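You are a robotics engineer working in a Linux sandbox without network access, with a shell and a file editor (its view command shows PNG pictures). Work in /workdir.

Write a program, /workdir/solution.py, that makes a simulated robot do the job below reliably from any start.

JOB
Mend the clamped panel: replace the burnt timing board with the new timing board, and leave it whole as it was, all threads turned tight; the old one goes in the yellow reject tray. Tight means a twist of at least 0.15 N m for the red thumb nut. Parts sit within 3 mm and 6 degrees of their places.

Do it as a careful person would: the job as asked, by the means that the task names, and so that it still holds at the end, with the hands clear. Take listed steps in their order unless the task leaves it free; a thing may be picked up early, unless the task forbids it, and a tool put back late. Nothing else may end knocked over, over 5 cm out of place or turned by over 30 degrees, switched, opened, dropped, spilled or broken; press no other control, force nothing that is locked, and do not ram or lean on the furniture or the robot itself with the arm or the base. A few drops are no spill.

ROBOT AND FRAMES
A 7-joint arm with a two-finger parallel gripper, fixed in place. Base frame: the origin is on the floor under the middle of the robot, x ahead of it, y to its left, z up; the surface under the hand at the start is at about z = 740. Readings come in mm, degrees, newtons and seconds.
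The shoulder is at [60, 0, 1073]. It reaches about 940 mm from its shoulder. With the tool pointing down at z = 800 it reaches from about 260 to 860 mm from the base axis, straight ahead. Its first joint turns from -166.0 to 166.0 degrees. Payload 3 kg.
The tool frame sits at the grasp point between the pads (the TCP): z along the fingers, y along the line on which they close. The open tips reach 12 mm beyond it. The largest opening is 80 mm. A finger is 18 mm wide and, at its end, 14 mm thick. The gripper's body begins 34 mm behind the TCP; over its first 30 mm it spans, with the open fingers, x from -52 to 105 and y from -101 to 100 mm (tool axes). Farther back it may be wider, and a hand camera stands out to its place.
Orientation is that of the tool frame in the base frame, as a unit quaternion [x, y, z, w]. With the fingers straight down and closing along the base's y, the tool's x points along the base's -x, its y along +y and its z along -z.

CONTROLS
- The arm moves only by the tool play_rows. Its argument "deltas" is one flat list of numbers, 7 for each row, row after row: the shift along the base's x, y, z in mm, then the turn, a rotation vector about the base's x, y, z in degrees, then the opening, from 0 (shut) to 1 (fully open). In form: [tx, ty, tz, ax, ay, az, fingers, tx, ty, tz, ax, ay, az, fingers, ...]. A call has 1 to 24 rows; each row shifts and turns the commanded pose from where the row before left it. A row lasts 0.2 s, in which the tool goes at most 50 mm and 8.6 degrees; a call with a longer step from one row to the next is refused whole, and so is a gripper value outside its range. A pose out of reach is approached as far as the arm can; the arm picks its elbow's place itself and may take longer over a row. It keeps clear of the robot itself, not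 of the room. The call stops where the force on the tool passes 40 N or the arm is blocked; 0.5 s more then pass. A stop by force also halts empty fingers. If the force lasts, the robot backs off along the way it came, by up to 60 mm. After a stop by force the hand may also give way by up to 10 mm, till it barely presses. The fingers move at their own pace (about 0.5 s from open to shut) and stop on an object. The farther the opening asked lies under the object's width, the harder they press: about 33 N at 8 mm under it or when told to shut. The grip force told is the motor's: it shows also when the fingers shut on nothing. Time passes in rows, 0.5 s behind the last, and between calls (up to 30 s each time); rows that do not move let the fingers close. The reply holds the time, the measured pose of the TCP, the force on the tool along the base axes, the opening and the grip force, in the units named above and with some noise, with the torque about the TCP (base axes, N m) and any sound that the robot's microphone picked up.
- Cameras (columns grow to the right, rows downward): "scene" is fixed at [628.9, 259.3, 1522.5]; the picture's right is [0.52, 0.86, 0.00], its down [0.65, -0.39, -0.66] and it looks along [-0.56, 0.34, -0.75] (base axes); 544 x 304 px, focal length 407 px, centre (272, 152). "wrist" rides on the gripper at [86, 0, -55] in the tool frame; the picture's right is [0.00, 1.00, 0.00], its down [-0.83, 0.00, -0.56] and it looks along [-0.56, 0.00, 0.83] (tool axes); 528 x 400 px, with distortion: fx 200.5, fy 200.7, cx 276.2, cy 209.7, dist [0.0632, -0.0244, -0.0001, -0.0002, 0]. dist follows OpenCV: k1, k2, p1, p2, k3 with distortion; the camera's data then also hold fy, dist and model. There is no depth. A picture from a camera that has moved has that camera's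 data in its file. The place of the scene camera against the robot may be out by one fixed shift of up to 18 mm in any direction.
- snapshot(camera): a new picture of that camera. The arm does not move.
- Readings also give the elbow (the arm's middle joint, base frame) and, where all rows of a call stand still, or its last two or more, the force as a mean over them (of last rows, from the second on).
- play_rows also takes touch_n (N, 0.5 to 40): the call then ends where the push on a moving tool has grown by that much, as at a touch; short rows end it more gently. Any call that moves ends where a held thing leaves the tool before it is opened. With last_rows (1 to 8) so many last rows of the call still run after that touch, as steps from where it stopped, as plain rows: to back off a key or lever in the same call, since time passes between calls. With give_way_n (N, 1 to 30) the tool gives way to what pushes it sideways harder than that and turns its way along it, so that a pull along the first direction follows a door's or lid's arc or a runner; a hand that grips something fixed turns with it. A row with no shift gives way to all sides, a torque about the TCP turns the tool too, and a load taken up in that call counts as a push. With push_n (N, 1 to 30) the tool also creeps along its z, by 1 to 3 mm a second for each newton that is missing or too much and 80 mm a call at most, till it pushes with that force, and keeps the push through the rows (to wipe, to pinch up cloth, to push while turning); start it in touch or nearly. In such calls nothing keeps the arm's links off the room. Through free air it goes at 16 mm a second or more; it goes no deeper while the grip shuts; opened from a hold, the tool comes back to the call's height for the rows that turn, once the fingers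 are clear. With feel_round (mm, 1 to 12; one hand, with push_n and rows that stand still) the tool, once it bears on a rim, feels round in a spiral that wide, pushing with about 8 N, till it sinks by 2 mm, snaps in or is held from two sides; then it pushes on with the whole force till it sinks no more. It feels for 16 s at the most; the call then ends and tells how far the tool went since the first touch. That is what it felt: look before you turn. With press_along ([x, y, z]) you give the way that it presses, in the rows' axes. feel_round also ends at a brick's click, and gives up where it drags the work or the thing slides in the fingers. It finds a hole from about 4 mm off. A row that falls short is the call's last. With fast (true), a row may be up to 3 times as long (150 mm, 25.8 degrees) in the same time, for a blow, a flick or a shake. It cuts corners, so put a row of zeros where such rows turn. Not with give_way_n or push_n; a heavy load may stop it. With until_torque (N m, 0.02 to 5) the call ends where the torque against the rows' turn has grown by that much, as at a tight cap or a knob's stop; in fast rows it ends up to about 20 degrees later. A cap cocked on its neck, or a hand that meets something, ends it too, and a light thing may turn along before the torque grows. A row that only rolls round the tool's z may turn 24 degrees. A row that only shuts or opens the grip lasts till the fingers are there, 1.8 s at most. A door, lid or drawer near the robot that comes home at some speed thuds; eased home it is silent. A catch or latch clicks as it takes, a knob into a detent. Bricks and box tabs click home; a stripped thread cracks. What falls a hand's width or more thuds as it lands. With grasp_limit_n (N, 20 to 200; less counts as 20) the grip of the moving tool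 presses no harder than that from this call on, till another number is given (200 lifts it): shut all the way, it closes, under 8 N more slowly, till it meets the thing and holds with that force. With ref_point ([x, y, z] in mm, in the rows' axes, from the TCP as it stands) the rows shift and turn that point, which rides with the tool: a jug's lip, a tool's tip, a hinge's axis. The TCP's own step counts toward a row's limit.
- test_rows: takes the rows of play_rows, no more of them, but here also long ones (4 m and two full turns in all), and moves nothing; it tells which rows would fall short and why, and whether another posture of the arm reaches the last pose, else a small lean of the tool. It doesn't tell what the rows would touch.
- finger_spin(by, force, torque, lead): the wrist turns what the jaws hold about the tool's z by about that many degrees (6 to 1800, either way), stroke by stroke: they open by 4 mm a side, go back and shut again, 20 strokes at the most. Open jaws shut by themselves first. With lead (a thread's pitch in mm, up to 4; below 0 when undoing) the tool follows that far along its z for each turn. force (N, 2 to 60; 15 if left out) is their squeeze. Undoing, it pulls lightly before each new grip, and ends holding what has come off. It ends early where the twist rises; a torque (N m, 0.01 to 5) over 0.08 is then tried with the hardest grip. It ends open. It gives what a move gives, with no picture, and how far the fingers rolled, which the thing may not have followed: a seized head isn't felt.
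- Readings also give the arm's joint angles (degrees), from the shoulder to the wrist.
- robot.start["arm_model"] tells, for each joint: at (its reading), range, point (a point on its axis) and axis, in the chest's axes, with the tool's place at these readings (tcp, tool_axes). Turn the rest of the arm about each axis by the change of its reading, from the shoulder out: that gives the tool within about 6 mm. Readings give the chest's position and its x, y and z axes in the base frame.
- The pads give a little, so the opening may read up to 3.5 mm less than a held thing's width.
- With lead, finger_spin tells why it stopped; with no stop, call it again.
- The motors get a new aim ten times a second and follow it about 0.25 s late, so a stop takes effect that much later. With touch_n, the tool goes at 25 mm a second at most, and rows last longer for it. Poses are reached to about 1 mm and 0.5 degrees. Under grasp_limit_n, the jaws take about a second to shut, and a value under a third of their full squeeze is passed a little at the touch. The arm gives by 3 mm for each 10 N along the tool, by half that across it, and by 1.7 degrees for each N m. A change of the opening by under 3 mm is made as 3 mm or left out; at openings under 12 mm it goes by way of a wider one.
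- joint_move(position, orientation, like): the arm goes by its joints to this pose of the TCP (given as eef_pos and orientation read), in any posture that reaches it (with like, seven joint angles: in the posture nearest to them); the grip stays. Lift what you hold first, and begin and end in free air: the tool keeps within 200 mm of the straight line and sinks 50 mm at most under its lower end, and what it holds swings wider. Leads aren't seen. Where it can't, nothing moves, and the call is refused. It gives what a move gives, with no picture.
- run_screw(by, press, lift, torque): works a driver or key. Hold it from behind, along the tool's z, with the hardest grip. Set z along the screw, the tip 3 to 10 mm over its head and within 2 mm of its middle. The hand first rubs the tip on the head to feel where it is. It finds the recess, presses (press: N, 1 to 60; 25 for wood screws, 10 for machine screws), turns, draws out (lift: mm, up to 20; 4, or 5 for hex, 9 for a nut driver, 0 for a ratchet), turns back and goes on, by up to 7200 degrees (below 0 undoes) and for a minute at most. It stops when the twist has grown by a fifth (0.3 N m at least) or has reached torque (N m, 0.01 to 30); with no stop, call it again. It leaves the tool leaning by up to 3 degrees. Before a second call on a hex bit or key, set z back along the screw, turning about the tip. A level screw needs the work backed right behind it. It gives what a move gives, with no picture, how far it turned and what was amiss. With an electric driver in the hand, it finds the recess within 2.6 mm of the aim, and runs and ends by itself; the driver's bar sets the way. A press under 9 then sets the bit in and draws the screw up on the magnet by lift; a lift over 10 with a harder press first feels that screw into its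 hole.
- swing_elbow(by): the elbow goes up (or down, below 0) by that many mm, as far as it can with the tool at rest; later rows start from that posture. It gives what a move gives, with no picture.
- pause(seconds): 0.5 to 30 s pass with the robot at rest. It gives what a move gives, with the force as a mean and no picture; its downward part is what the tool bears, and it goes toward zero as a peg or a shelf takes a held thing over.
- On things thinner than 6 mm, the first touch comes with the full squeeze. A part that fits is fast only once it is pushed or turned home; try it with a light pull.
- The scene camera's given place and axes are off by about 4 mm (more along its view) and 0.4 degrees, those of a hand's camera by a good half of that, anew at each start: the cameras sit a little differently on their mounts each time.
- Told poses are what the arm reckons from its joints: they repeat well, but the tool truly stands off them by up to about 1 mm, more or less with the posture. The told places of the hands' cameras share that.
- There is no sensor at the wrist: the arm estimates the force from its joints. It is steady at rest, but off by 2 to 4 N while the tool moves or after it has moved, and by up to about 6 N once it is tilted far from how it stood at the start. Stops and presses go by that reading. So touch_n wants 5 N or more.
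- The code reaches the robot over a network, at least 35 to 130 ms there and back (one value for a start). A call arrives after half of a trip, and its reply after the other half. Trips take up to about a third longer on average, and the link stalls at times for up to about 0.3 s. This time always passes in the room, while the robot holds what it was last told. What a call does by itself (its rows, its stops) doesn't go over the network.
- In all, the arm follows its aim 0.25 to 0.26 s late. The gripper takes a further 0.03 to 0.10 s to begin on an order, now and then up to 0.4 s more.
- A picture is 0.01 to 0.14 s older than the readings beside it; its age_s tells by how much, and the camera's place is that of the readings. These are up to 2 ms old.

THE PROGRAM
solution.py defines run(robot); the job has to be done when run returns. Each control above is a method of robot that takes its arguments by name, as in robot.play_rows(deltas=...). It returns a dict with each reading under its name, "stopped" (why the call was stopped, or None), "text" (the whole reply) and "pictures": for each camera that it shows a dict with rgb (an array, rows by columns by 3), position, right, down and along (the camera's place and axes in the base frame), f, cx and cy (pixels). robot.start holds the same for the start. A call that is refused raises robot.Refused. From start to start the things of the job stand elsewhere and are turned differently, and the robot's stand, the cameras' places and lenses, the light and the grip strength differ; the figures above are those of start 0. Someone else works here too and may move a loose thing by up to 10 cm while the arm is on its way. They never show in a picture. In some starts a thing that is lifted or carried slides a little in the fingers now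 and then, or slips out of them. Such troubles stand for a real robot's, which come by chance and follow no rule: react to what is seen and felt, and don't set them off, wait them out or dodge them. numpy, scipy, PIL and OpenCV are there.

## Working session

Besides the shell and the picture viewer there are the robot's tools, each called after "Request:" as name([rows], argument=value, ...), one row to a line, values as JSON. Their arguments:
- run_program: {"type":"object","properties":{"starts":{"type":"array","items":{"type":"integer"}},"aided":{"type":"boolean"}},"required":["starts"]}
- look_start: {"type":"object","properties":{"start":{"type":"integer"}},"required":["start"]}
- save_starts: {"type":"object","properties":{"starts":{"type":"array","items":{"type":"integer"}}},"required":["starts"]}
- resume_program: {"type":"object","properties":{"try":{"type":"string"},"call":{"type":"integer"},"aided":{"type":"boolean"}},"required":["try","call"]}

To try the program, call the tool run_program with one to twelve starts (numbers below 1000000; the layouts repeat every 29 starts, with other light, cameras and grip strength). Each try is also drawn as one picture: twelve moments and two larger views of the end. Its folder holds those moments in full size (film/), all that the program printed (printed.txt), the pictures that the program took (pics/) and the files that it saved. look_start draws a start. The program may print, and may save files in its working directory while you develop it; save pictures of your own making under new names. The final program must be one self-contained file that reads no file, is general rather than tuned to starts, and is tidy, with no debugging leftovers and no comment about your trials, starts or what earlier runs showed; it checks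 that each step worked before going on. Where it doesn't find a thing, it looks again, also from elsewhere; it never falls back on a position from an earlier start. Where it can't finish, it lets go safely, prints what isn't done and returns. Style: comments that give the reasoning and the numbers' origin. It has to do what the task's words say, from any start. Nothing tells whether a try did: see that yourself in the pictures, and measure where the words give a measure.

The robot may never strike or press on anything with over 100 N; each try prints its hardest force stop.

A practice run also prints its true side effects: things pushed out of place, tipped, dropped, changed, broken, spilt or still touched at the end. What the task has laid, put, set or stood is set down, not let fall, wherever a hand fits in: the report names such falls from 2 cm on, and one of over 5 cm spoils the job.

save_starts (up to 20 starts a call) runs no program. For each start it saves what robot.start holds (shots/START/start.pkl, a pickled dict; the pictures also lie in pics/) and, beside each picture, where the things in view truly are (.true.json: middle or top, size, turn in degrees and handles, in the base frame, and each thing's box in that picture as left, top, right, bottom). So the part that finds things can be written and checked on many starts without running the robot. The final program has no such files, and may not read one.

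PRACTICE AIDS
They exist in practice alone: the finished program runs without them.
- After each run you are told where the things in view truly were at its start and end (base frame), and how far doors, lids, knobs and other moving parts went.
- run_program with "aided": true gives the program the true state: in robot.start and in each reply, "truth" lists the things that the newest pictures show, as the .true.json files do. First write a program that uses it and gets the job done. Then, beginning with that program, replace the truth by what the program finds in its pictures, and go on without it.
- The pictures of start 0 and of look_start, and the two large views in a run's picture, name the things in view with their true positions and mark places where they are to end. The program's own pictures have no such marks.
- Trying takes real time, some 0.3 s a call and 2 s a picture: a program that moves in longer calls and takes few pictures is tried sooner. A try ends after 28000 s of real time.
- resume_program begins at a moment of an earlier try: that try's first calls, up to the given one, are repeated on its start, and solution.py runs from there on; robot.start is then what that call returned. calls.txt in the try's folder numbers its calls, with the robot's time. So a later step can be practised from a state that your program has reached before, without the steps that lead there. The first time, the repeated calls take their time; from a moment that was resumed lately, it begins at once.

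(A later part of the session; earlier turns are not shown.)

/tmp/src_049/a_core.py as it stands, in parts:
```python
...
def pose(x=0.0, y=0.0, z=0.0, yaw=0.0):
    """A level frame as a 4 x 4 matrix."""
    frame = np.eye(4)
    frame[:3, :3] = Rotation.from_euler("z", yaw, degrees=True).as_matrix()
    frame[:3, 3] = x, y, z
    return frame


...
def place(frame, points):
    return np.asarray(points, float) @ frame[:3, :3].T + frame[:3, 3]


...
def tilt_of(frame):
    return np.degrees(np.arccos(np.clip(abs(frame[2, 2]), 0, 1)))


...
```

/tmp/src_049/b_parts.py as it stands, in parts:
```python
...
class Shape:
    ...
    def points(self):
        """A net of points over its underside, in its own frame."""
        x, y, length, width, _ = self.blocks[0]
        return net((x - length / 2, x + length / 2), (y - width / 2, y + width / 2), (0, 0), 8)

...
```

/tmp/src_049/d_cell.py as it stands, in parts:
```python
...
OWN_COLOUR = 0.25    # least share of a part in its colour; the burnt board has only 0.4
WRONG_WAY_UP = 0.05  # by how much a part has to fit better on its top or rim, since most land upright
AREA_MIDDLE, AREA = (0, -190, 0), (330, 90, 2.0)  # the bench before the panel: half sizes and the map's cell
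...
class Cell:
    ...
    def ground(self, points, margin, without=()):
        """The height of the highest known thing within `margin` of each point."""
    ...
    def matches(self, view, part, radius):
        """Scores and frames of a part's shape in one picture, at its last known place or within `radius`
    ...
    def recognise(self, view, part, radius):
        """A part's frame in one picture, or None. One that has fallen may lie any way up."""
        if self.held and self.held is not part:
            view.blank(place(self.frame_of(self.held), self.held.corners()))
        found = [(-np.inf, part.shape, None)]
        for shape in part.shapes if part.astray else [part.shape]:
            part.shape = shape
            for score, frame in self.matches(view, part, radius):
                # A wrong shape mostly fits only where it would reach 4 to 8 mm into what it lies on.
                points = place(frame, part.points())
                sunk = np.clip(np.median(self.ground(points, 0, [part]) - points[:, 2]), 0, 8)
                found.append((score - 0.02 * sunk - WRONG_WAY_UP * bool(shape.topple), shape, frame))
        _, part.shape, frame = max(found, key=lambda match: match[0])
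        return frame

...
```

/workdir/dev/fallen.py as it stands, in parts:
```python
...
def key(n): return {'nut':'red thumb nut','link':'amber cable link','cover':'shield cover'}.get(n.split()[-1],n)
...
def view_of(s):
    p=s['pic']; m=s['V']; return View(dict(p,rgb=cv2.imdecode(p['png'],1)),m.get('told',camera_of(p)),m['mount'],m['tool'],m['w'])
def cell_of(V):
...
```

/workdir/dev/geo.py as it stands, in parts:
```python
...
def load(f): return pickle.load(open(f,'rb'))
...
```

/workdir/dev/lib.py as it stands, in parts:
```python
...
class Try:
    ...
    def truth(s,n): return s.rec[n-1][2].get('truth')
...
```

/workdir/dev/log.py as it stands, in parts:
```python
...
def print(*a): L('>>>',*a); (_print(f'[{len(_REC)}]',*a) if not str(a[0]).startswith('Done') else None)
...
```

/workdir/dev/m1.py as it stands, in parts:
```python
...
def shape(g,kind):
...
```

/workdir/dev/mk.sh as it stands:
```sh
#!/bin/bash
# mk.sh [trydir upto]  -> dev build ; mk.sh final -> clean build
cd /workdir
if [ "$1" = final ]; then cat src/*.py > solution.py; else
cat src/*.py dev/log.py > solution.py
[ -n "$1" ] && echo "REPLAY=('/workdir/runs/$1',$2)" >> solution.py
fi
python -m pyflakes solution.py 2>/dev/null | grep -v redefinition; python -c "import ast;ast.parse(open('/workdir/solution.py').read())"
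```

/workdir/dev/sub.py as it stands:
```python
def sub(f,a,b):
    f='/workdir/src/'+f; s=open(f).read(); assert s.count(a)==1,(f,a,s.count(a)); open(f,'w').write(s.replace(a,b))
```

```bash
cd /workdir; cat dev/fallen.py | head -60; cat dev/lib.py | head -30; (time python dev/f9.py) 2>&1 | tail -25
```

```text
exec(open('/workdir/dev/lib.py').read())
import re,os,time
def key(n): return {'nut':'red thumb nut','link':'amber cable link','cover':'shield cover'}.get(n.split()[-1],n)
def gather(runs):
    S=[]
    for run in runs:
      for d in sorted(glob.glob(f'/workdir/runs/{run}_*/log.txt')):
        name=d.split('/')[-2]; t=Try(name); held=None; start=None
        for line in open(d):
            m=re.match(r'\[(\d+) \d+s\] holds (.*?) g (\d)',line)
            if m: held=m[2]
            m=re.match(r'\[(\d+) \d+s\] >>> While trying to (\w+).*slipped out',line)
            if m and held: start=int(m[1])
            m=re.match(r'\[(\d+) \d+s\] (located|>>> Stopped)',line)
            if m and start:
                for i,n in enumerate(t.between(start+1,int(m[1]))[:3]):
                    V=t.views[n]; T=[x for x in t.truth(n) or [] if key(held) in x['name'] and 'centre' in x]
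                    if not T or V['parts'][held] is None: continue
                    x=min(T,key=lambda x:np.linalg.norm(V['parts'][held][:3,3]-x['centre']))
                    S.append(dict(run=name,n=n,i=i,part=held,pic=t.rec[n-1][2]['pictures']['wrist'],V=V,true=x))
                start=None
    return S
def view_of(s):
    p=s['pic']; m=s['V']; return View(dict(p,rgb=cv2.imdecode(p['png'],1)),m.get('told',camera_of(p)),m['mount'],m['tool'],m['w'])
def cell_of(V):
    class R(Repair):
        pass
    old=Cell.__init__
    def init(s,robot,parts): s.parts=parts; s.held=None
    Cell.__init__=init; c=Repair(None); Cell.__init__=old
    c.panel=V['panel']
    for p in c.parts: p.frame=V['parts'].get(p.name)
    return c
def one(s):
    c=cell_of(s['V']); p=[p for p in c.parts if p.name==s['part']][0]; p.astray=True
    t0=time.time(); F=c.recognise(view_of(s),p,200 if s['i']==0 else 120); dt=time.time()-t0
    x=s['true']
    if F is None: return s,None,None,dt
    e=np.linalg.norm(place(F,(p.blocks[0][0],p.blocks[0][1],p.top/2))-x['centre'])
    return s,e,tilt_of(F)-x['tilt'],dt
if __name__=='__main__':
    f='/workdir/dev/fallen.pkl'
    if len(sys.argv)>1: pickle.dump(gather(sys.argv[1:]),open(f,'wb'))
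    S=pickle.load(open(f,'rb'))
    from multiprocessing import Pool
    R=Pool(2).map(one,S)
    bad=0
    for s,e,dt,T in R:
        if s['true']['tilt']>80: continue
        if e is None or e>(6 if s['i']==0 else 3) or abs(dt)>(10 if s['i']==0 else 5):
            bad+=1; print(s['run'],s['n'],s['i'],s['part'],'tilt',s['true']['tilt'],'NONE' if e is None else 'e %.1f dt %.0f'%(e,dt))
    print(bad,'of',len(R),'mean time %.1f'%np.mean([r[3] for r in R]))
import sys,pickle,json,glob
sys.path.insert(0,'/workdir/dev')
from PIL import Image
for f in sorted(glob.glob('/workdir/src/*.py')): exec(compile(open(f).read(),f,'exec'))
def ld(f):
    if f.endswith('.pkl'): return pickle.load(open(f,'rb'))
    d=json.load(open(f[:-4]+'.json')); d['rgb']=np.array(Image.open(f).convert('RGB')); return d
TC=np.eye(4); 
_a=np.radians(34.1)
TC[:3]=np.column_stack([[0,1,0],[-np.cos(_a),0,-np.sin(_a)],[-np.sin(_a),0,np.cos(_a)],[86,0,-55]])
def mkview(f,mount=np.zeros(6),w=80):
    d=ld(f); c=camera_of(d); return View(d,c,mount,c@inverse(TC),w)
def draw(v,items,sc=2,crop=None,label=''):
    im=cv2.resize((255*(v.rgb/255)**0.75).astype(np.uint8),None,fx=sc,fy=sc,interpolation=cv2.INTER_CUBIC)
    cs,_=cv2.findContours(cv2.resize(1-v.clear,None,fx=sc,fy=sc,interpolation=0),cv2.RETR_LIST,cv2.CHAIN_APPROX_SIMPLE); cv2.drawContours(im,cs,-1,(255,255,0),1)
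    for outl,fr in items:
        eye=place(inverse(fr),v.camera[:3,3])
        for o in outl:
            p=o.points.copy(); fa=np.sum((eye-p)*o.normals,1)>0
            if o.wall is not None: p[:,2]-=fa*o.wall
            if o.wall is None: p=p[~fa]
            for u in v.project(place(fr,p)).clip(-99,3000): cv2.circle(im,tuple(np.round(((u+.5)*sc-.5)*16).astype(int).tolist()),14,(0,255,0),-1,cv2.LINE_AA,4)
    if crop: im=np.ascontiguousarray(im[int(crop[1]*sc):int(crop[3]*sc),int(crop[0]*sc):int(crop[2]*sc)])
    cv2.putText(im,label,(4,14),0,0.5,(255,255,255),1)
    return im
from geo import save
np.set_printoptions(precision=2,suppress=True,linewidth=200)
class Try:
    def __init__(s,name):
        d=pickle.load(open(f'/workdir/runs/{name}/rec.pkl','rb')); s.rec=d['rec']; s.views=d['views']; s.start=d['start']
028_start11 24 board/new disc [4.2 2.2 0.4]
028_start16 323 nut [ 3.2 12.5  0. ]
028_start30 394 nut [1.3 9.5 0. ]
028_start39 298 link [8.7 0.5 0.4]
028_start42 327 nut [ 2.4 10.2  0. ]
cover 38 median [1.2  0.54 0.22] max [1.96 2.42 0.96]
link 73 median [1.   2.11 0.27] max [2.38 4.16 1.26]
tray 13 median [1.08 0.03 0.06] max [1.69 0.06 0.62]
board/bur 24 median [1.2  0.55 0.19] max [1.99 2.2  0.95]
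board/new 26 median [0.86 0.92 0.23] max [1.67 2.84 0.87]
nut 21 median [1.79 1.12 0.  ] max [3.43 6.97 0.  ]
tray disc 12 median [1.41 0.01 0.19] max [2.8  0.01 0.57]
board/new disc 11 median [1.22 0.92 0.22] max [3.55 2.28 0.85]

real	1m35.011s
user	3m4.429s
sys	0m0.772s
```

```bash
cd /workdir; sed -i "s#for f in sorted(glob.glob('/workdir/src/\*.py'))#import os\nfor f in sorted(glob.glob(os.environ.get('SRC','/workdir/src')+'/*.py'))#" dev/lib.py; head -6 dev/lib.py; SRC=/tmp/src_044 python dev/f9.py 2>&1 | tail -14; echo; echo NEW f10; python dev/f10.py 2>&1 | tail -14
```

```text
import sys,pickle,json,glob
sys.path.insert(0,'/workdir/dev')
from PIL import Image
import os
for f in sorted(glob.glob(os.environ.get('SRC','/workdir/src')+'/*.py')): exec(compile(open(f).read(),f,'exec'))
def ld(f):
028_start11 24 board/new disc [4.2 2.2 0.4]
028_start16 323 nut [ 3.2 12.5  0. ]
028_start30 394 nut [1.3 9.5 0. ]
028_start39 298 link [8.7 0.5 0.4]
028_start42 264 link [ 84.    0.2 -20. ]
028_start42 327 nut [ 2.4 10.2  0. ]
cover 38 median [1.2  0.57 0.22] max [1.96 2.42 1.16]
link 72 median [0.96 1.99 0.23] max [2.38 3.52 1.26]
tray 13 median [1.08 0.03 0.06] max [1.69 0.06 0.62]
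board/bur 24 median [1.2  0.55 0.19] max [1.99 2.2  0.95]
board/new 26 median [0.86 0.92 0.23] max [1.67 2.84 0.87]
nut 21 median [1.79 1.12 0.  ] max [3.43 6.97 0.  ]
tray disc 12 median [1.41 0.01 0.19] max [2.8  0.01 0.57]
board/new disc 11 median [1.22 0.92 0.22] max [3.55 2.28 0.85]

NEW f10
028_start30 394 right thumb nut [ 0.5  0.6  2.5 15. ]
028_start36 314 left thumb nut [ 0.8  1.4  2.1 15.8]
034_start58 364 left cable link [ 1.4  1.5 71.4  2.7]
034_start60 386 left thumb nut [1.9 5.9 1.3 3.3]
034_start61 179 left thumb nut [ 0.9 -1.2  2.7 13.5]
034_start61 371 right cable link [108.8  12.6 125.5   2.6]
034_start61 388 right cable link [123.9  13.2 125.8   2.4]
034_start61 405 right cable link [124.6  12.8 125.6   1.7]
034_start61 420 right cable link [123.8  12.8 125.    2.6]
034_start61 438 right cable link [99 99 99 99]
034_start61 454 right cable link [99 99 99 99]
034_start67 438 right thumb nut [ 0.8  1.3  2.7 16. ]
link 72 median [0.97 1.01 0.98 0.92] max [2.47 2.84 2.44 2.74]
nut 31 median [1.09 1.53 1.08 1.56] max [2.07 3.12 2.24 4.65]
```

```bash
cd /workdir; SRC=/tmp/src_044 python dev/f10.py 2>&1 | tail -16; echo NEW fallen; python dev/fallen.py 2>&1 | tail -20; echo OLD fallen;  SRC=/tmp/src_044 python dev/fallen.py 2>&1 | tail -20
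```

```text
028_start42 264 left cable link [ 1.6  2.8 81.7  2.7]
034_start58 364 left cable link [ 1.4  1.5 71.4  2.8]
034_start58 430 left thumb nut [1.2 1.2 2.5 8.5]
034_start60 386 left thumb nut [1.9 5.9 1.3 3.3]
034_start61 371 right cable link [123.9  13.4 119.5  15.5]
034_start61 388 right cable link [123.9  13.2 123.8  13.1]
034_start61 405 right cable link [124.6  12.8 124.7  13. ]
034_start61 420 right cable link [123.8  12.8 108.8  12.1]
034_start61 438 right cable link [99 99 99 99]
034_start61 454 right cable link [99 99 99 99]
link 71 median [0.97 1.   0.97 0.91] max [2.47 2.6  2.44 2.74]
nut 35 median [0.96 1.5  1.01 1.65] max [2.07 3.81 2.24 4.65]
NEW fallen
034_start58 169 0 left thumb nut tilt 0 e 2.8 dt 15
034_start61 173 0 left thumb nut tilt 3 e 12.4 dt -1
034_start61 367 0 right cable link tilt 0 e 124.9 dt 1
034_start61 369 1 right cable link tilt 0 e 127.2 dt 3
034_start61 382 0 right cable link tilt 0 e 125.1 dt 4
034_start61 384 1 right cable link tilt 0 e 124.9 dt 1
034_start61 386 2 right cable link tilt 0 e 126.8 dt 2
034_start61 416 0 right cable link tilt 0 e 123.1 dt 4
034_start61 418 1 right cable link tilt 0 e 128.2 dt 3
034_start61 430 0 right cable link tilt 0 e 124.2 dt 3
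034_start61 432 1 right cable link tilt 0 NONE
034_start61 434 2 right cable link tilt 0 NONE
034_start65 230 1 left cable link tilt 0 e 42.8 dt 3
034_start66 98 0 right thumb nut tilt 0 e 2.1 dt 15
034_start68 178 0 left thumb nut tilt 0 NONE
034_start68 180 1 left thumb nut tilt 0 NONE
034_start68 182 2 left thumb nut tilt 0 NONE
035_start76 301 2 new timing board tilt 0 e 4.0 dt 1
18 of 134 mean time 1.3
OLD fallen
034_start61 173 0 left thumb nut tilt 3 e 12.4 dt -1
034_start61 367 0 right cable link tilt 0 e 120.9 dt 3
034_start61 369 1 right cable link tilt 0 e 107.8 dt 13
034_start61 382 0 right cable link tilt 0 e 125.2 dt 16
034_start61 384 1 right cable link tilt 0 NONE
034_start61 386 2 right cable link tilt 0 e 108.3 dt 14
034_start61 416 0 right cable link tilt 0 e 124.4 dt 31
034_start61 418 1 right cable link tilt 0 e 107.4 dt 13
034_start61 430 0 right cable link tilt 0 e 125.4 dt 18
034_start61 432 1 right cable link tilt 0 NONE
034_start61 434 2 right cable link tilt 0 NONE
034_start65 230 1 left cable link tilt 0 e 35.7 dt 24
034_start66 98 0 right thumb nut tilt 0 e 6.9 dt 7
034_start68 178 0 left thumb nut tilt 0 NONE
034_start68 180 1 left thumb nut tilt 0 NONE
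034_start68 182 2 left thumb nut tilt 0 NONE
035_start76 301 2 new timing board tilt 0 e 4.0 dt 1
17 of 134 mean time 1.1
```

```bash
cd /workdir; cat > dev/f11.py <<'EOF'
src=open('/workdir/dev/f10.py').read().split('def two')[0]
exec(src)
for s in jobs:
    if (s['run'],s['n']) not in [('028_start30',394),('028_start36',314),('034_start61',179),('034_start67',438)]: continue
    rng=np.random.default_rng(s['n']); c=cell_of(s['S'][0]['V']); p=[p for p in c.parts if p.name==s['part']][0]; x=s['x']
    a,b=[view_of(q) for q in s['S']]
    F0=s['F']@pose(*rng.uniform(-25,25,2),0,rng.uniform(-20,20)); p.astray=True
    print(s['run'],s['n'],'true',x['centre'],x['tilt'],'panel z',c.panel[2,3].round(1))
    for i,sh in enumerate(p.shapes):
        p.shape=sh; p.frame=F0
        out=[]
        for sc,fr in c.matches(a,p,120):
            pts=place(fr,p.points()); sunk=np.median(c.ground(pts,0,[p])-pts[:,2])
            out.append((round(sc,2),round(sunk,1),round(tilt_of(fr))))
        print('  ',i,sorted(out)[::-1][:6])
EOF
python dev/f11.py 2>&1 | sed 's/np.float64//g'
```

```text
028_start30 394 true [340.0, 420.0, 747.0] 0 panel z 740.8
   0 [((0.69), (2.3), 12), ((0.66), (0.9), 12), ((0.61), (2.3), 10), ((0.59), (2.8), 15), ((0.58), (3.0), 8), ((0.58), (2.4), 20)]
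   1 [((0.73), (-4.0), 10), ((0.71), (-3.3), 12), ((0.65), (-3.2), 13), ((0.64), (-4.6), 12), ((0.62), (-2.5), 14), ((0.62), (-4.1), 12)]
   2 [((0.38), (-0.5), 28), ((0.26), (-3.4), 26), ((0.16), (-6.8), 32), ((0.16), (-9.5), 37), ((0.15), (-9.4), 37), ((0.14), (-4.5), 31)]
028_start36 314 true [-71.0, 536.0, 747.0] 0 panel z 739.7
   0 [((0.68), (1.6), 10), ((0.67), (1.1), 4), ((0.66), (-0.0), 10), ((0.65), (0.6), 18), ((0.63), (3.0), 13), ((0.61), (1.9), 10)]
   1 [((0.76), (-3.1), 14), ((0.67), (-3.2), 16), ((0.67), (-3.8), 14), ((0.65), (-4.2), 13), ((0.62), (-4.9), 11), ((0.59), (-4.8), 12)]
   2 [((0.66), (-0.0), 16), ((0.63), (-0.0), 16), ((0.6), (-0.6), 17), ((0.5), (-0.3), 25), ((0.46), (-0.2), 23), ((0.42), (-0.1), 22)]
034_start61 179 true [124.0, 588.0, 796.0] 3 panel z 740.4
   0 [((0.66), (1.0), 3), ((0.61), (1.8), 6), ((0.6), (3.5), 15), ((0.59), (0.6), 3), ((0.59), (-5.5), 5), ((0.54), (3.9), 12)]
   1 [((0.71), (-1.9), 17), ((0.67), (-2.3), 14), ((0.63), (-2.3), 13), ((0.62), (-2.6), 16), ((0.6), (-4.3), 13), ((0.5), (-1.5), 13)]
   2 [((0.67), (2.0), 16), ((0.48), (-0.1), 22), ((0.33), (-0.2), 22), ((0.26), (-1.6), 24)]
034_start67 438 true [97.0, 586.0, 747.0] 0 panel z 740.5
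   0 [((0.71), (1.4), 7), ((0.7), (2.5), 11), ((0.67), (2.0), 16), ((0.66), (1.6), 20), ((0.66), (0.6), 14), ((0.64), (3.1), 14)]
   1 [((0.83), (-2.8), 11), ((0.77), (-2.7), 13), ((0.73), (-2.7), 12), ((0.7), (-3.1), 16), ((0.69), (-1.7), 16), ((0.69), (-2.2), 14)]
   2 [((0.61), (-0.0), 18), ((0.55), (0.3), 21), ((0.52), (2.4), 19), ((0.51), (0.4), 17), ((0.46), (0.3), 16), ((0.4), (3.1), 17)]
```

```bash
cd /workdir; cat dev/tu3.py; cat dev/flip2.py; ls runs | cut -d_ -f1 | uniq -c | tail -8
```

```text
__name__='x'
exec(open('/workdir/dev/fallen.py').read())
import collections; __name__='__main__'
def jobs_of(pats,step=1):
    J=[]
    for pat in pats:
      for d in sorted(glob.glob(f'/workdir/runs/{pat}/log.txt')):
        name=d.split('/')[-2]; t=Try(name); txt=open(d).read()
        L=[(int(m[1]),'right thumb nut' if m[2]=='nut' else 'right cable link') for m in re.finditer(r'\[(\d+) \d+s\] FLIP (\w+)',txt)]
        if not L: L=[(int(m[1]),m[2]) for m in re.finditer(r'\[(\d+) \d+s\] located (.*?(?:nut|link)) \[',txt)]
        for n,part in L[::step]:
            V=t.views[n]; T=[x for x in t.truth(n) or [] if key(part) in x['name'] and 'centre' in x]
            ref=place(V['panel'],(55,-120,0)) if 'FLIP' in txt else V['parts'][part][:3,3]
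            if not T: continue
            x=min(T,key=lambda x:np.linalg.norm(ref-x['centre']))
            if np.linalg.norm(ref-x['centre'])<60 and x['centre'][2]<V['panel'][2,3]+(30 if 'FLIP' in txt else 80): J.append(dict(run=name,n=n,part=part,pic=t.rec[n-1][2]['pictures']['wrist'],V=V,x=x))
    return J
def two(s):
    rng=np.random.default_rng(s['n']); c=cell_of(s['V']); p=[p for p in c.parts if p.name==s['part']][0]; x=s['x']
    p.frame=pose(*(x['centre'][:2]+rng.uniform(-15,15,2)),x['foot_top_z'][0],rng.uniform(0,360)); p.astray=True
    v=view_of(s); sc=[]
    for sh in p.shapes:
        p.shape=sh; m=max(c.matches(v,p,80),key=lambda f:f[0],default=None)
        sc.append(m and (m[0],tilt_of(m[1]),np.linalg.norm((place(m[1],(0,0,p.top/2))-x['centre'])[:2]),(place(m[1],(0,0,p.top/2))-x['centre'])[2]))
    return sc
if len(sys.argv)>1:
  J=jobs_of(sys.argv[2:],int(sys.argv[1])); from multiprocessing import Pool
  R=Pool(2).map(two,J); G=collections.defaultdict(list)
  for s,sc in zip(J,R):
    t0=s['x']['tilt']; c='up' if t0<15 else 'U' if t0>165 else 'S' if 80<t0<100 else 'leanU' if t0>90 else 'lean'
    G[s['part'].split()[-1],c].append((s,sc))
  for k in sorted(G):
    win=collections.Counter(); 
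    for s,sc in G[k]:
        v=[(-9 if m is None else m[0]-WRONG_WAY_UP*bool(i)) for i,m in enumerate(sc)]; w=int(np.argmax(v)) if max(v)>0 else None; win[w]+=1
        want={'up':0,'lean':0,'U':1,'leanU':1,'S':2}[k[1]]
        if w!=want and k!=('link','S') and win[w]<4: print('   ',s['run'],s['n'],s['x']['tilt'],[m and np.round(m,2).tolist() for m in sc])
    print(k,dict(win),[np.round(np.median([sc[i] for s,sc in G[k] if sc[i]],0),2).tolist() if any(sc[i] for s,sc in G[k]) else None for i in range(len(G[k][0][1]))])

_wrap(Cell,'locate',lambda s,r,p: L('SHAPE',p.name,[x is p.shape for x in p.shapes].index(True)))
def _steps3(s):
    S=_steps(s); rng=np.random.default_rng(int(np.asarray(s.robot.start['pictures']['wrist']['rgb'],np.int64).sum()))
    def spoil(p):
        s.fetch(p,s.locate(p))
        s.turn_over(*((rng.uniform(5,11),rng.uniform(1,10)) if not p.period else (rng.uniform(3,12),rng.uniform(3,22)))); s.arm.opening=40; s.locate(p)
    def mend(p):
        s.fetch(p,s.locate(p)); L('>>> MENDED',p.name,_th(s)); s.park(s.room_for(p))
    out=S[:6]
    for i in range(10):
        p=[s.nuts[0],s.links[0],s.nuts[1],s.links[1]][rng.integers(4)]
        out+=[(f'spoil {i}',partial(spoil,p)),(f'mend {i}',partial(mend,p))]
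    return out
Repair.steps=_steps3

_att2=Repair.attempt
def _att3(s,name,step):
    try: _att2(s,name,step)
    except GiveUp as e:
        if not name.startswith(('spoil','mend')) or s.held: raise
        L('>>> Stopped: %s                               '%e); raise
Repair.attempt=_att3
      1 042
     12 043
     12 044
      8 045
      5 046
      6 047
      6 048
      5 049
```

```bash
cd /workdir; cat > dev/tu6.py <<'EOF'
__name__='x'
exec(open('/workdir/dev/fallen.py').read())
import collections; __name__='__main__'
def jobs_of(pats,step=1):
    J=[]
    for pat in pats:
      for d in sorted(glob.glob(f'/workdir/runs/{pat}/log.txt')):
        name=d.split('/')[-2]; t=Try(name); txt=open(d).read()
        L=[(int(m[1]),m[2]) for m in re.finditer(r'\[(\d+) \d+s\] located (.*?(?:nut|link)) \[',txt)]
        for n,part in L[::step]:
            V=t.views[n]; T=[x for x in t.truth(n) or [] if key(part) in x['name'] and 'centre' in x]
            if V['parts'][part] is None or not T: continue
            ref=V['parts'][part][:3,3]
            x=min(T,key=lambda x:np.linalg.norm(ref-x['centre']))
            if np.linalg.norm(ref-x['centre'])<30: J.append(dict(run=name,n=n,part=part,pic=t.rec[n-1][2]['pictures']['wrist'],V=V,x=x))
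    return J
def two(s):
    rng=np.random.default_rng(s['n']); c=cell_of(s['V']); p=[p for p in c.parts if p.name==s['part']][0]; x=s['x']
    p.frame=pose(*(x['centre'][:2]+rng.uniform(-8,8,2)),x['foot_top_z'][0],rng.uniform(0,360)); p.astray=True
    v=view_of(s); out=[]
    for i,sh in enumerate(p.shapes):
        p.shape=sh
        for sc,fr in c.matches(v,p,60):
            pts=place(fr,p.points()); d=c.ground(pts,0,[p])-pts[:,2]; e=place(fr,(0,0,p.top/2))-x['centre']
            out.append((i,sc,tilt_of(fr),np.median(d),d.max(),np.linalg.norm(e[:2]),e[2]))
    return dict(run=s['run'],n=s['n'],part=s['part'].split()[-1],tilt=x['tilt'],z=x['centre'][2]-s['V']['panel'][2,3],M=np.array(out))
J=jobs_of(['04[6-9]_*'],1)+jobs_of(['043_*','028_*'],2)
print(len(J),flush=True)
from multiprocessing import Pool
pickle.dump(Pool(2).map(two,J,4),open('/workdir/dev/tu6.pkl','wb'))
EOF
time python dev/tu6.py
```

```text
890
real	8m8.784s
user	15m53.172s
sys	0m9.992s
```

```bash
cd /workdir; cat > dev/tu7.py <<'EOF'
import pickle,numpy as np,collections,itertools
D=pickle.load(open('/workdir/dev/tu6.pkl','rb'))
def cls(d):
    t=d['tilt']; c='up' if t<15 else 'U' if t>165 else 'S' if 80<t<100 else 'leanU' if t>90 else 'lean'
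    return d['part'],c+('' if d['z']<16 else '_hi')
def ev(rule,show=False):
    G=collections.defaultdict(collections.Counter); bad=collections.Counter()
    for d in D:
        M=d['M']; k=cls(d)
        if not len(M): G[k][None]+=1; continue
        s=rule(M); w=int(M[np.argmax(s),0]); G[k][w]+=1
        want={'up':0,'lean':0,'U':1,'leanU':1,'S':2}[k[1].split('_')[0]]
        if w!=want: bad[k[0],'up' if want==0 else 'wrong']+=1
    if show:
        for k in sorted(G): print('  ',k,dict(G[k]))
    return dict(sorted(bad.items()))
if __name__=='__main__':
  print(ev(lambda M:M[:,1]-0.02*np.clip(M[:,3],0,8)-0.05*(M[:,0]>0),True))
  for h,w,tl in itertools.product((0,0.01,0.02,0.03),(0.05,0.08),(0,0.005)):
    print(h,w,tl,ev(lambda M:M[:,1]-0.02*np.clip(M[:,3],0,8)-h*np.clip(-M[:,3],0,8)-w*(M[:,0]>0)-tl*M[:,2]))
EOF
python dev/tu7.py
```

```text
   ('link', 'S') {2: 2}
   ('link', 'U') {1: 226}
   ('link', 'lean') {0: 10}
   ('link', 'leanU') {1: 14}
   ('link', 'up') {0: 278}
   ('link', 'up_hi') {0: 69}
   ('nut', 'S') {2: 24}
   ('nut', 'U') {1: 75, 2: 3, 0: 1}
   ('nut', 'lean') {0: 10, 2: 3, 1: 1}
   ('nut', 'leanU') {1: 9, 2: 5}
   ('nut', 'up') {0: 155, 2: 2, 1: 3}
{('nut', 'up'): 9, ('nut', 'wrong'): 9}
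0 0.05 0 {('nut', 'up'): 9, ('nut', 'wrong'): 9}
0 0.05 0.005 {('nut', 'up'): 11, ('nut', 'wrong'): 10}
0 0.08 0 {('nut', 'up'): 6, ('nut', 'wrong'): 11}
0 0.08 0.005 {('link', 'wrong'): 1, ('nut', 'up'): 7, ('nut', 'wrong'): 11}
0.01 0.05 0 {('nut', 'up'): 6, ('nut', 'wrong'): 10}
0.01 0.05 0.005 {('nut', 'up'): 7, ('nut', 'wrong'): 12}
0.01 0.08 0 {('nut', 'up'): 4, ('nut', 'wrong'): 12}
0.01 0.08 0.005 {('link', 'wrong'): 2, ('nut', 'up'): 5, ('nut', 'wrong'): 15}
0.02 0.05 0 {('nut', 'up'): 8, ('nut', 'wrong'): 12}
0.02 0.05 0.005 {('link', 'wrong'): 2, ('nut', 'up'): 8, ('nut', 'wrong'): 14}
0.02 0.08 0 {('nut', 'up'): 4, ('nut', 'wrong'): 15}
0.02 0.08 0.005 {('link', 'wrong'): 3, ('nut', 'up'): 5, ('nut', 'wrong'): 15}
0.03 0.05 0 {('nut', 'up'): 11, ('nut', 'wrong'): 14}
0.03 0.05 0.005 {('link', 'wrong'): 3, ('nut', 'up'): 9, ('nut', 'wrong'): 15}
0.03 0.08 0 {('link', 'wrong'): 2, ('nut', 'up'): 6, ('nut', 'wrong'): 18}
0.03 0.08 0.005 {('link', 'wrong'): 3, ('nut', 'up'): 6, ('nut', 'wrong'): 16}
```

```bash
cd /workdir; cat > dev/tu8.py <<'EOF'
__name__='x'
exec(open('/workdir/dev/tu7.py').read())
def ev2(rule):
    a=b=c=0
    for d in D:
        M=d['M']
        if not len(M): continue
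        w=int(M[np.argmax(rule(M)),0]); t=d['tilt']
        a+= t<75 and w>0; b+= t>=75 and w==0; c+= t>=75 and w>0 and w!=(2 if t<100 else 1)
    return int(a),int(b),int(c)
for h,dead,w in itertools.product((0,0.01,0.015,0.02,0.03),(0,1.5),(0.05,0.07,0.09,0.12)):
    print(h,dead,w,ev2(lambda M:M[:,1]-0.02*np.clip(M[:,3],0,8)-h*np.clip(-M[:,3]-dead,0,8)-w*(M[:,0]>0)),end=' | ')
    if w==0.12: print()
for k in ('up','U','S'):
  for part in ('nut','link'):
    want={'up':0,'U':1,'S':2}[k]; R=[]
    for d in D:
        if cls(d)==(part,k):
            M=d['M']; M=M[M[:,0]==want]
            if len(M): R.append(M[np.argmax(M[:,1]-0.02*np.clip(M[:,3],0,8))])
    print(part,k,np.percentile(np.array(R)[:,1:4],[2,10,50,90,98],axis=0).T.round(2).tolist())
EOF
python dev/tu8.py
```

```text
0 0 0.05 (9, 1, 8) | 0 0 0.07 (7, 3, 8) | 0 0 0.09 (4, 4, 8) | 0 0 0.12 (2, 6, 7) | 
0 1.5 0.05 (9, 1, 8) | 0 1.5 0.07 (7, 3, 8) | 0 1.5 0.09 (4, 4, 8) | 0 1.5 0.12 (2, 6, 7) | 
0.01 0 0.05 (6, 1, 9) | 0.01 0 0.07 (5, 3, 9) | 0.01 0 0.09 (4, 4, 9) | 0.01 0 0.12 (2, 9, 8) | 
0.01 1.5 0.05 (8, 1, 8) | 0.01 1.5 0.07 (5, 3, 8) | 0.01 1.5 0.09 (4, 4, 8) | 0.01 1.5 0.12 (2, 7, 7) | 
0.015 0 0.05 (7, 1, 11) | 0.015 0 0.07 (5, 3, 11) | 0.015 0 0.09 (4, 4, 11) | 0.015 0 0.12 (2, 13, 10) | 
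0.015 1.5 0.05 (6, 1, 9) | 0.015 1.5 0.07 (4, 3, 9) | 0.015 1.5 0.09 (4, 4, 9) | 0.015 1.5 0.12 (2, 7, 8) | 
0.02 0 0.05 (8, 1, 11) | 0.02 0 0.07 (5, 3, 11) | 0.02 0 0.09 (4, 4, 11) | 0.02 0 0.12 (3, 14, 10) | 
0.02 1.5 0.05 (6, 1, 9) | 0.02 1.5 0.07 (4, 3, 9) | 0.02 1.5 0.09 (4, 4, 9) | 0.02 1.5 0.12 (2, 7, 8) | 
0.03 0 0.05 (11, 1, 13) | 0.03 0 0.07 (6, 3, 13) | 0.03 0 0.09 (5, 8, 13) | 0.03 0 0.12 (4, 17, 12) | 
0.03 1.5 0.05 (5, 1, 9) | 0.03 1.5 0.07 (4, 3, 9) | 0.03 1.5 0.09 (4, 4, 9) | 0.03 1.5 0.12 (2, 10, 8) | 
nut up [[0.6, 0.66, 0.75, 0.83, 0.87], [0.05, 0.31, 1.39, 3.44, 10.68], [-3.93, -1.91, -0.81, 0.18, 0.98]]
link up [[0.63, 0.9, 0.96, 0.99, 1.0], [0.14, 0.53, 2.43, 4.04, 12.72], [-0.9, -0.04, 0.36, 1.24, 1.59]]
nut U [[0.58, 0.63, 0.68, 0.75, 0.8], [0.18, 0.26, 1.04, 2.29, 5.09], [-2.58, -1.99, -0.85, 0.69, 1.65]]
link U [[0.66, 0.72, 0.83, 0.95, 0.97], [0.11, 0.27, 1.11, 2.64, 4.12], [-0.29, 0.1, 0.92, 1.71, 2.21]]
nut S [[0.64, 0.83, 0.88, 0.96, 0.98], [1.52, 1.92, 2.54, 3.53, 10.63], [-0.85, 1.48, 1.89, 2.4, 2.47]]
link S [[0.79, 0.79, 0.83, 0.87, 0.88], [1.66, 1.94, 3.34, 4.74, 5.02], [-0.11, -0.09, -0.01, 0.08, 0.09]]
```

```bash
cd /workdir; cat > dev/tu9.py <<'EOF'
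src=open('/workdir/dev/tu8.py').read().split('for h,dead')[0]; exec(src)
for h,dead,w in itertools.product((0.02,0.03,0.04),(1,1.5,2),(0.04,0.05,0.06)):
    r=lambda M:M[:,1]-h*np.clip(abs(M[:,3])-dead,0,6)-w*(M[:,0]>0)
    print(h,dead,w,ev2(r),end=' | ')
    if w==0.06: print()
print(ev(lambda M:M[:,1]-0.03*np.clip(abs(M[:,3])-1.5,0,6)-0.05*(M[:,0]>0),True))
EOF
python dev/tu9.py
```

```text
0.02 1 0.04 (13, 2, 11) | 0.02 1 0.05 (10, 3, 11) | 0.02 1 0.06 (6, 3, 11) | 
0.02 1.5 0.04 (13, 2, 12) | 0.02 1.5 0.05 (11, 2, 12) | 0.02 1.5 0.06 (8, 3, 11) | 
0.02 2 0.04 (15, 2, 12) | 0.02 2 0.05 (12, 2, 12) | 0.02 2 0.06 (9, 2, 12) | 
0.03 1 0.04 (12, 1, 10) | 0.03 1 0.05 (7, 1, 10) | 0.03 1 0.06 (6, 1, 10) | 
0.03 1.5 0.04 (11, 1, 9) | 0.03 1.5 0.05 (8, 1, 9) | 0.03 1.5 0.06 (6, 1, 9) | 
0.03 2 0.04 (14, 1, 9) | 0.03 2 0.05 (11, 1, 9) | 0.03 2 0.06 (7, 1, 9) | 
0.04 1 0.04 (11, 0, 9) | 0.04 1 0.05 (7, 1, 9) | 0.04 1 0.06 (6, 1, 9) | 
0.04 1.5 0.04 (10, 1, 9) | 0.04 1.5 0.05 (8, 1, 9) | 0.04 1.5 0.06 (6, 1, 9) | 
0.04 2 0.04 (13, 1, 7) | 0.04 2 0.05 (11, 1, 7) | 0.04 2 0.06 (7, 1, 7) | 
   ('link', 'S') {2: 2}
   ('link', 'U') {1: 226}
   ('link', 'lean') {0: 10}
   ('link', 'leanU') {1: 14}
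   ('link', 'up') {0: 278}
   ('link', 'up_hi') {0: 69}
   ('nut', 'S') {2: 24}
   ('nut', 'U') {1: 75, 2: 3, 0: 1}
   ('nut', 'lean') {0: 11, 2: 3}
   ('nut', 'leanU') {1: 8, 2: 6}
   ('nut', 'up') {0: 155, 2: 5}
{('nut', 'up'): 8, ('nut', 'wrong'): 10}
```

```bash
cd /workdir; python - <<'EOF'
exec(open('dev/sub.py').read())
sub('d_cell.py','''                # A wrong shape mostly fits only where it would reach 4 to 8 mm into what it lies on.
                points = place(frame, part.points())
                sunk = np.clip(np.median(self.ground(points, 0, [part]) - points[:, 2]), 0, 8)
                found.append((score - 0.02 * sunk - WRONG_WAY_UP * bool(shape.topple), shape, frame))
''','''                # A small part's wrong shape mostly fits only some mm over or under what it lies on;
                # the right one comes within 1.5 mm of that.
                points = place(frame, part.points())
                gap = abs(np.median(points[:, 2] - self.ground(points, 0, [part]))) * part.small
                doubt = 0.03 * np.clip(gap - 1.5, 0, 6) + WRONG_WAY_UP * bool(shape.topple)
                found.append((score - doubt, shape, frame))
''')
sub('d_cell.py','WRONG_WAY_UP = 0.05 ','WRONG_WAY_UP = 0.06 ')
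EOF
python dev/f10.py 2>&1 | grep -v start61; python dev/fallen.py 2>&1 | grep -v "start61.*link"
```

```text
028_start30 394 right thumb nut [0.5 0.6 1.5 6.1]
028_start42 264 left cable link [ 1.6  2.8 81.9  2.4]
034_start58 364 left cable link [ 1.4  1.5 71.4  2.7]
034_start58 430 left thumb nut [1.2 1.2 2.5 8.5]
034_start60 386 left thumb nut [1.9 5.9 1.3 3.3]
034_start67 438 right thumb nut [ 0.8  1.3  2.7 16. ]
link 71 median [0.97 1.   0.97 0.91] max [2.47 2.6  2.44 2.74]
nut 33 median [1.05 1.53 1.04 1.63] max [2.07 3.81 2.24 4.65]
034_start58 169 0 left thumb nut tilt 0 e 2.8 dt 15
034_start65 230 1 left cable link tilt 0 e 42.8 dt 3
034_start66 98 0 right thumb nut tilt 0 e 3.0 dt 15
034_start68 178 0 left thumb nut tilt 0 NONE
034_start68 180 1 left thumb nut tilt 0 NONE
034_start68 182 2 left thumb nut tilt 0 NONE
035_start76 301 2 new timing board tilt 0 e 4.0 dt 1
17 of 134 mean time 1.9
```

```bash
cd /workdir; dev/mk.sh; echo "DROP=dict(nut=0.8,link=0.6,cover=0.4,board=0.4)" >> solution.py; cat dev/sum
```

```text
#!/bin/bash
# sum RUN : mishaps and what followed
for d in /workdir/runs/$1_*; do echo "== $(basename $d)"; grep -v "      fit" $d/log.txt | awk '/>>> While|>>> Stopped|TRUTH|Traceback|Error/{print; w=1; next} w&&/located/{print; w=0}' | sed 's/  */ /g; s/\[ /[/g; s/While trying to //; s/ [0-9]*s\]/]/; s/>>> //; s/| est-true \[[^]]*\]//; s/\(\.[0-9]\)[0-9]*/\1/g; s/Not done.*//' | cut -c1-${W:-150}; done
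```

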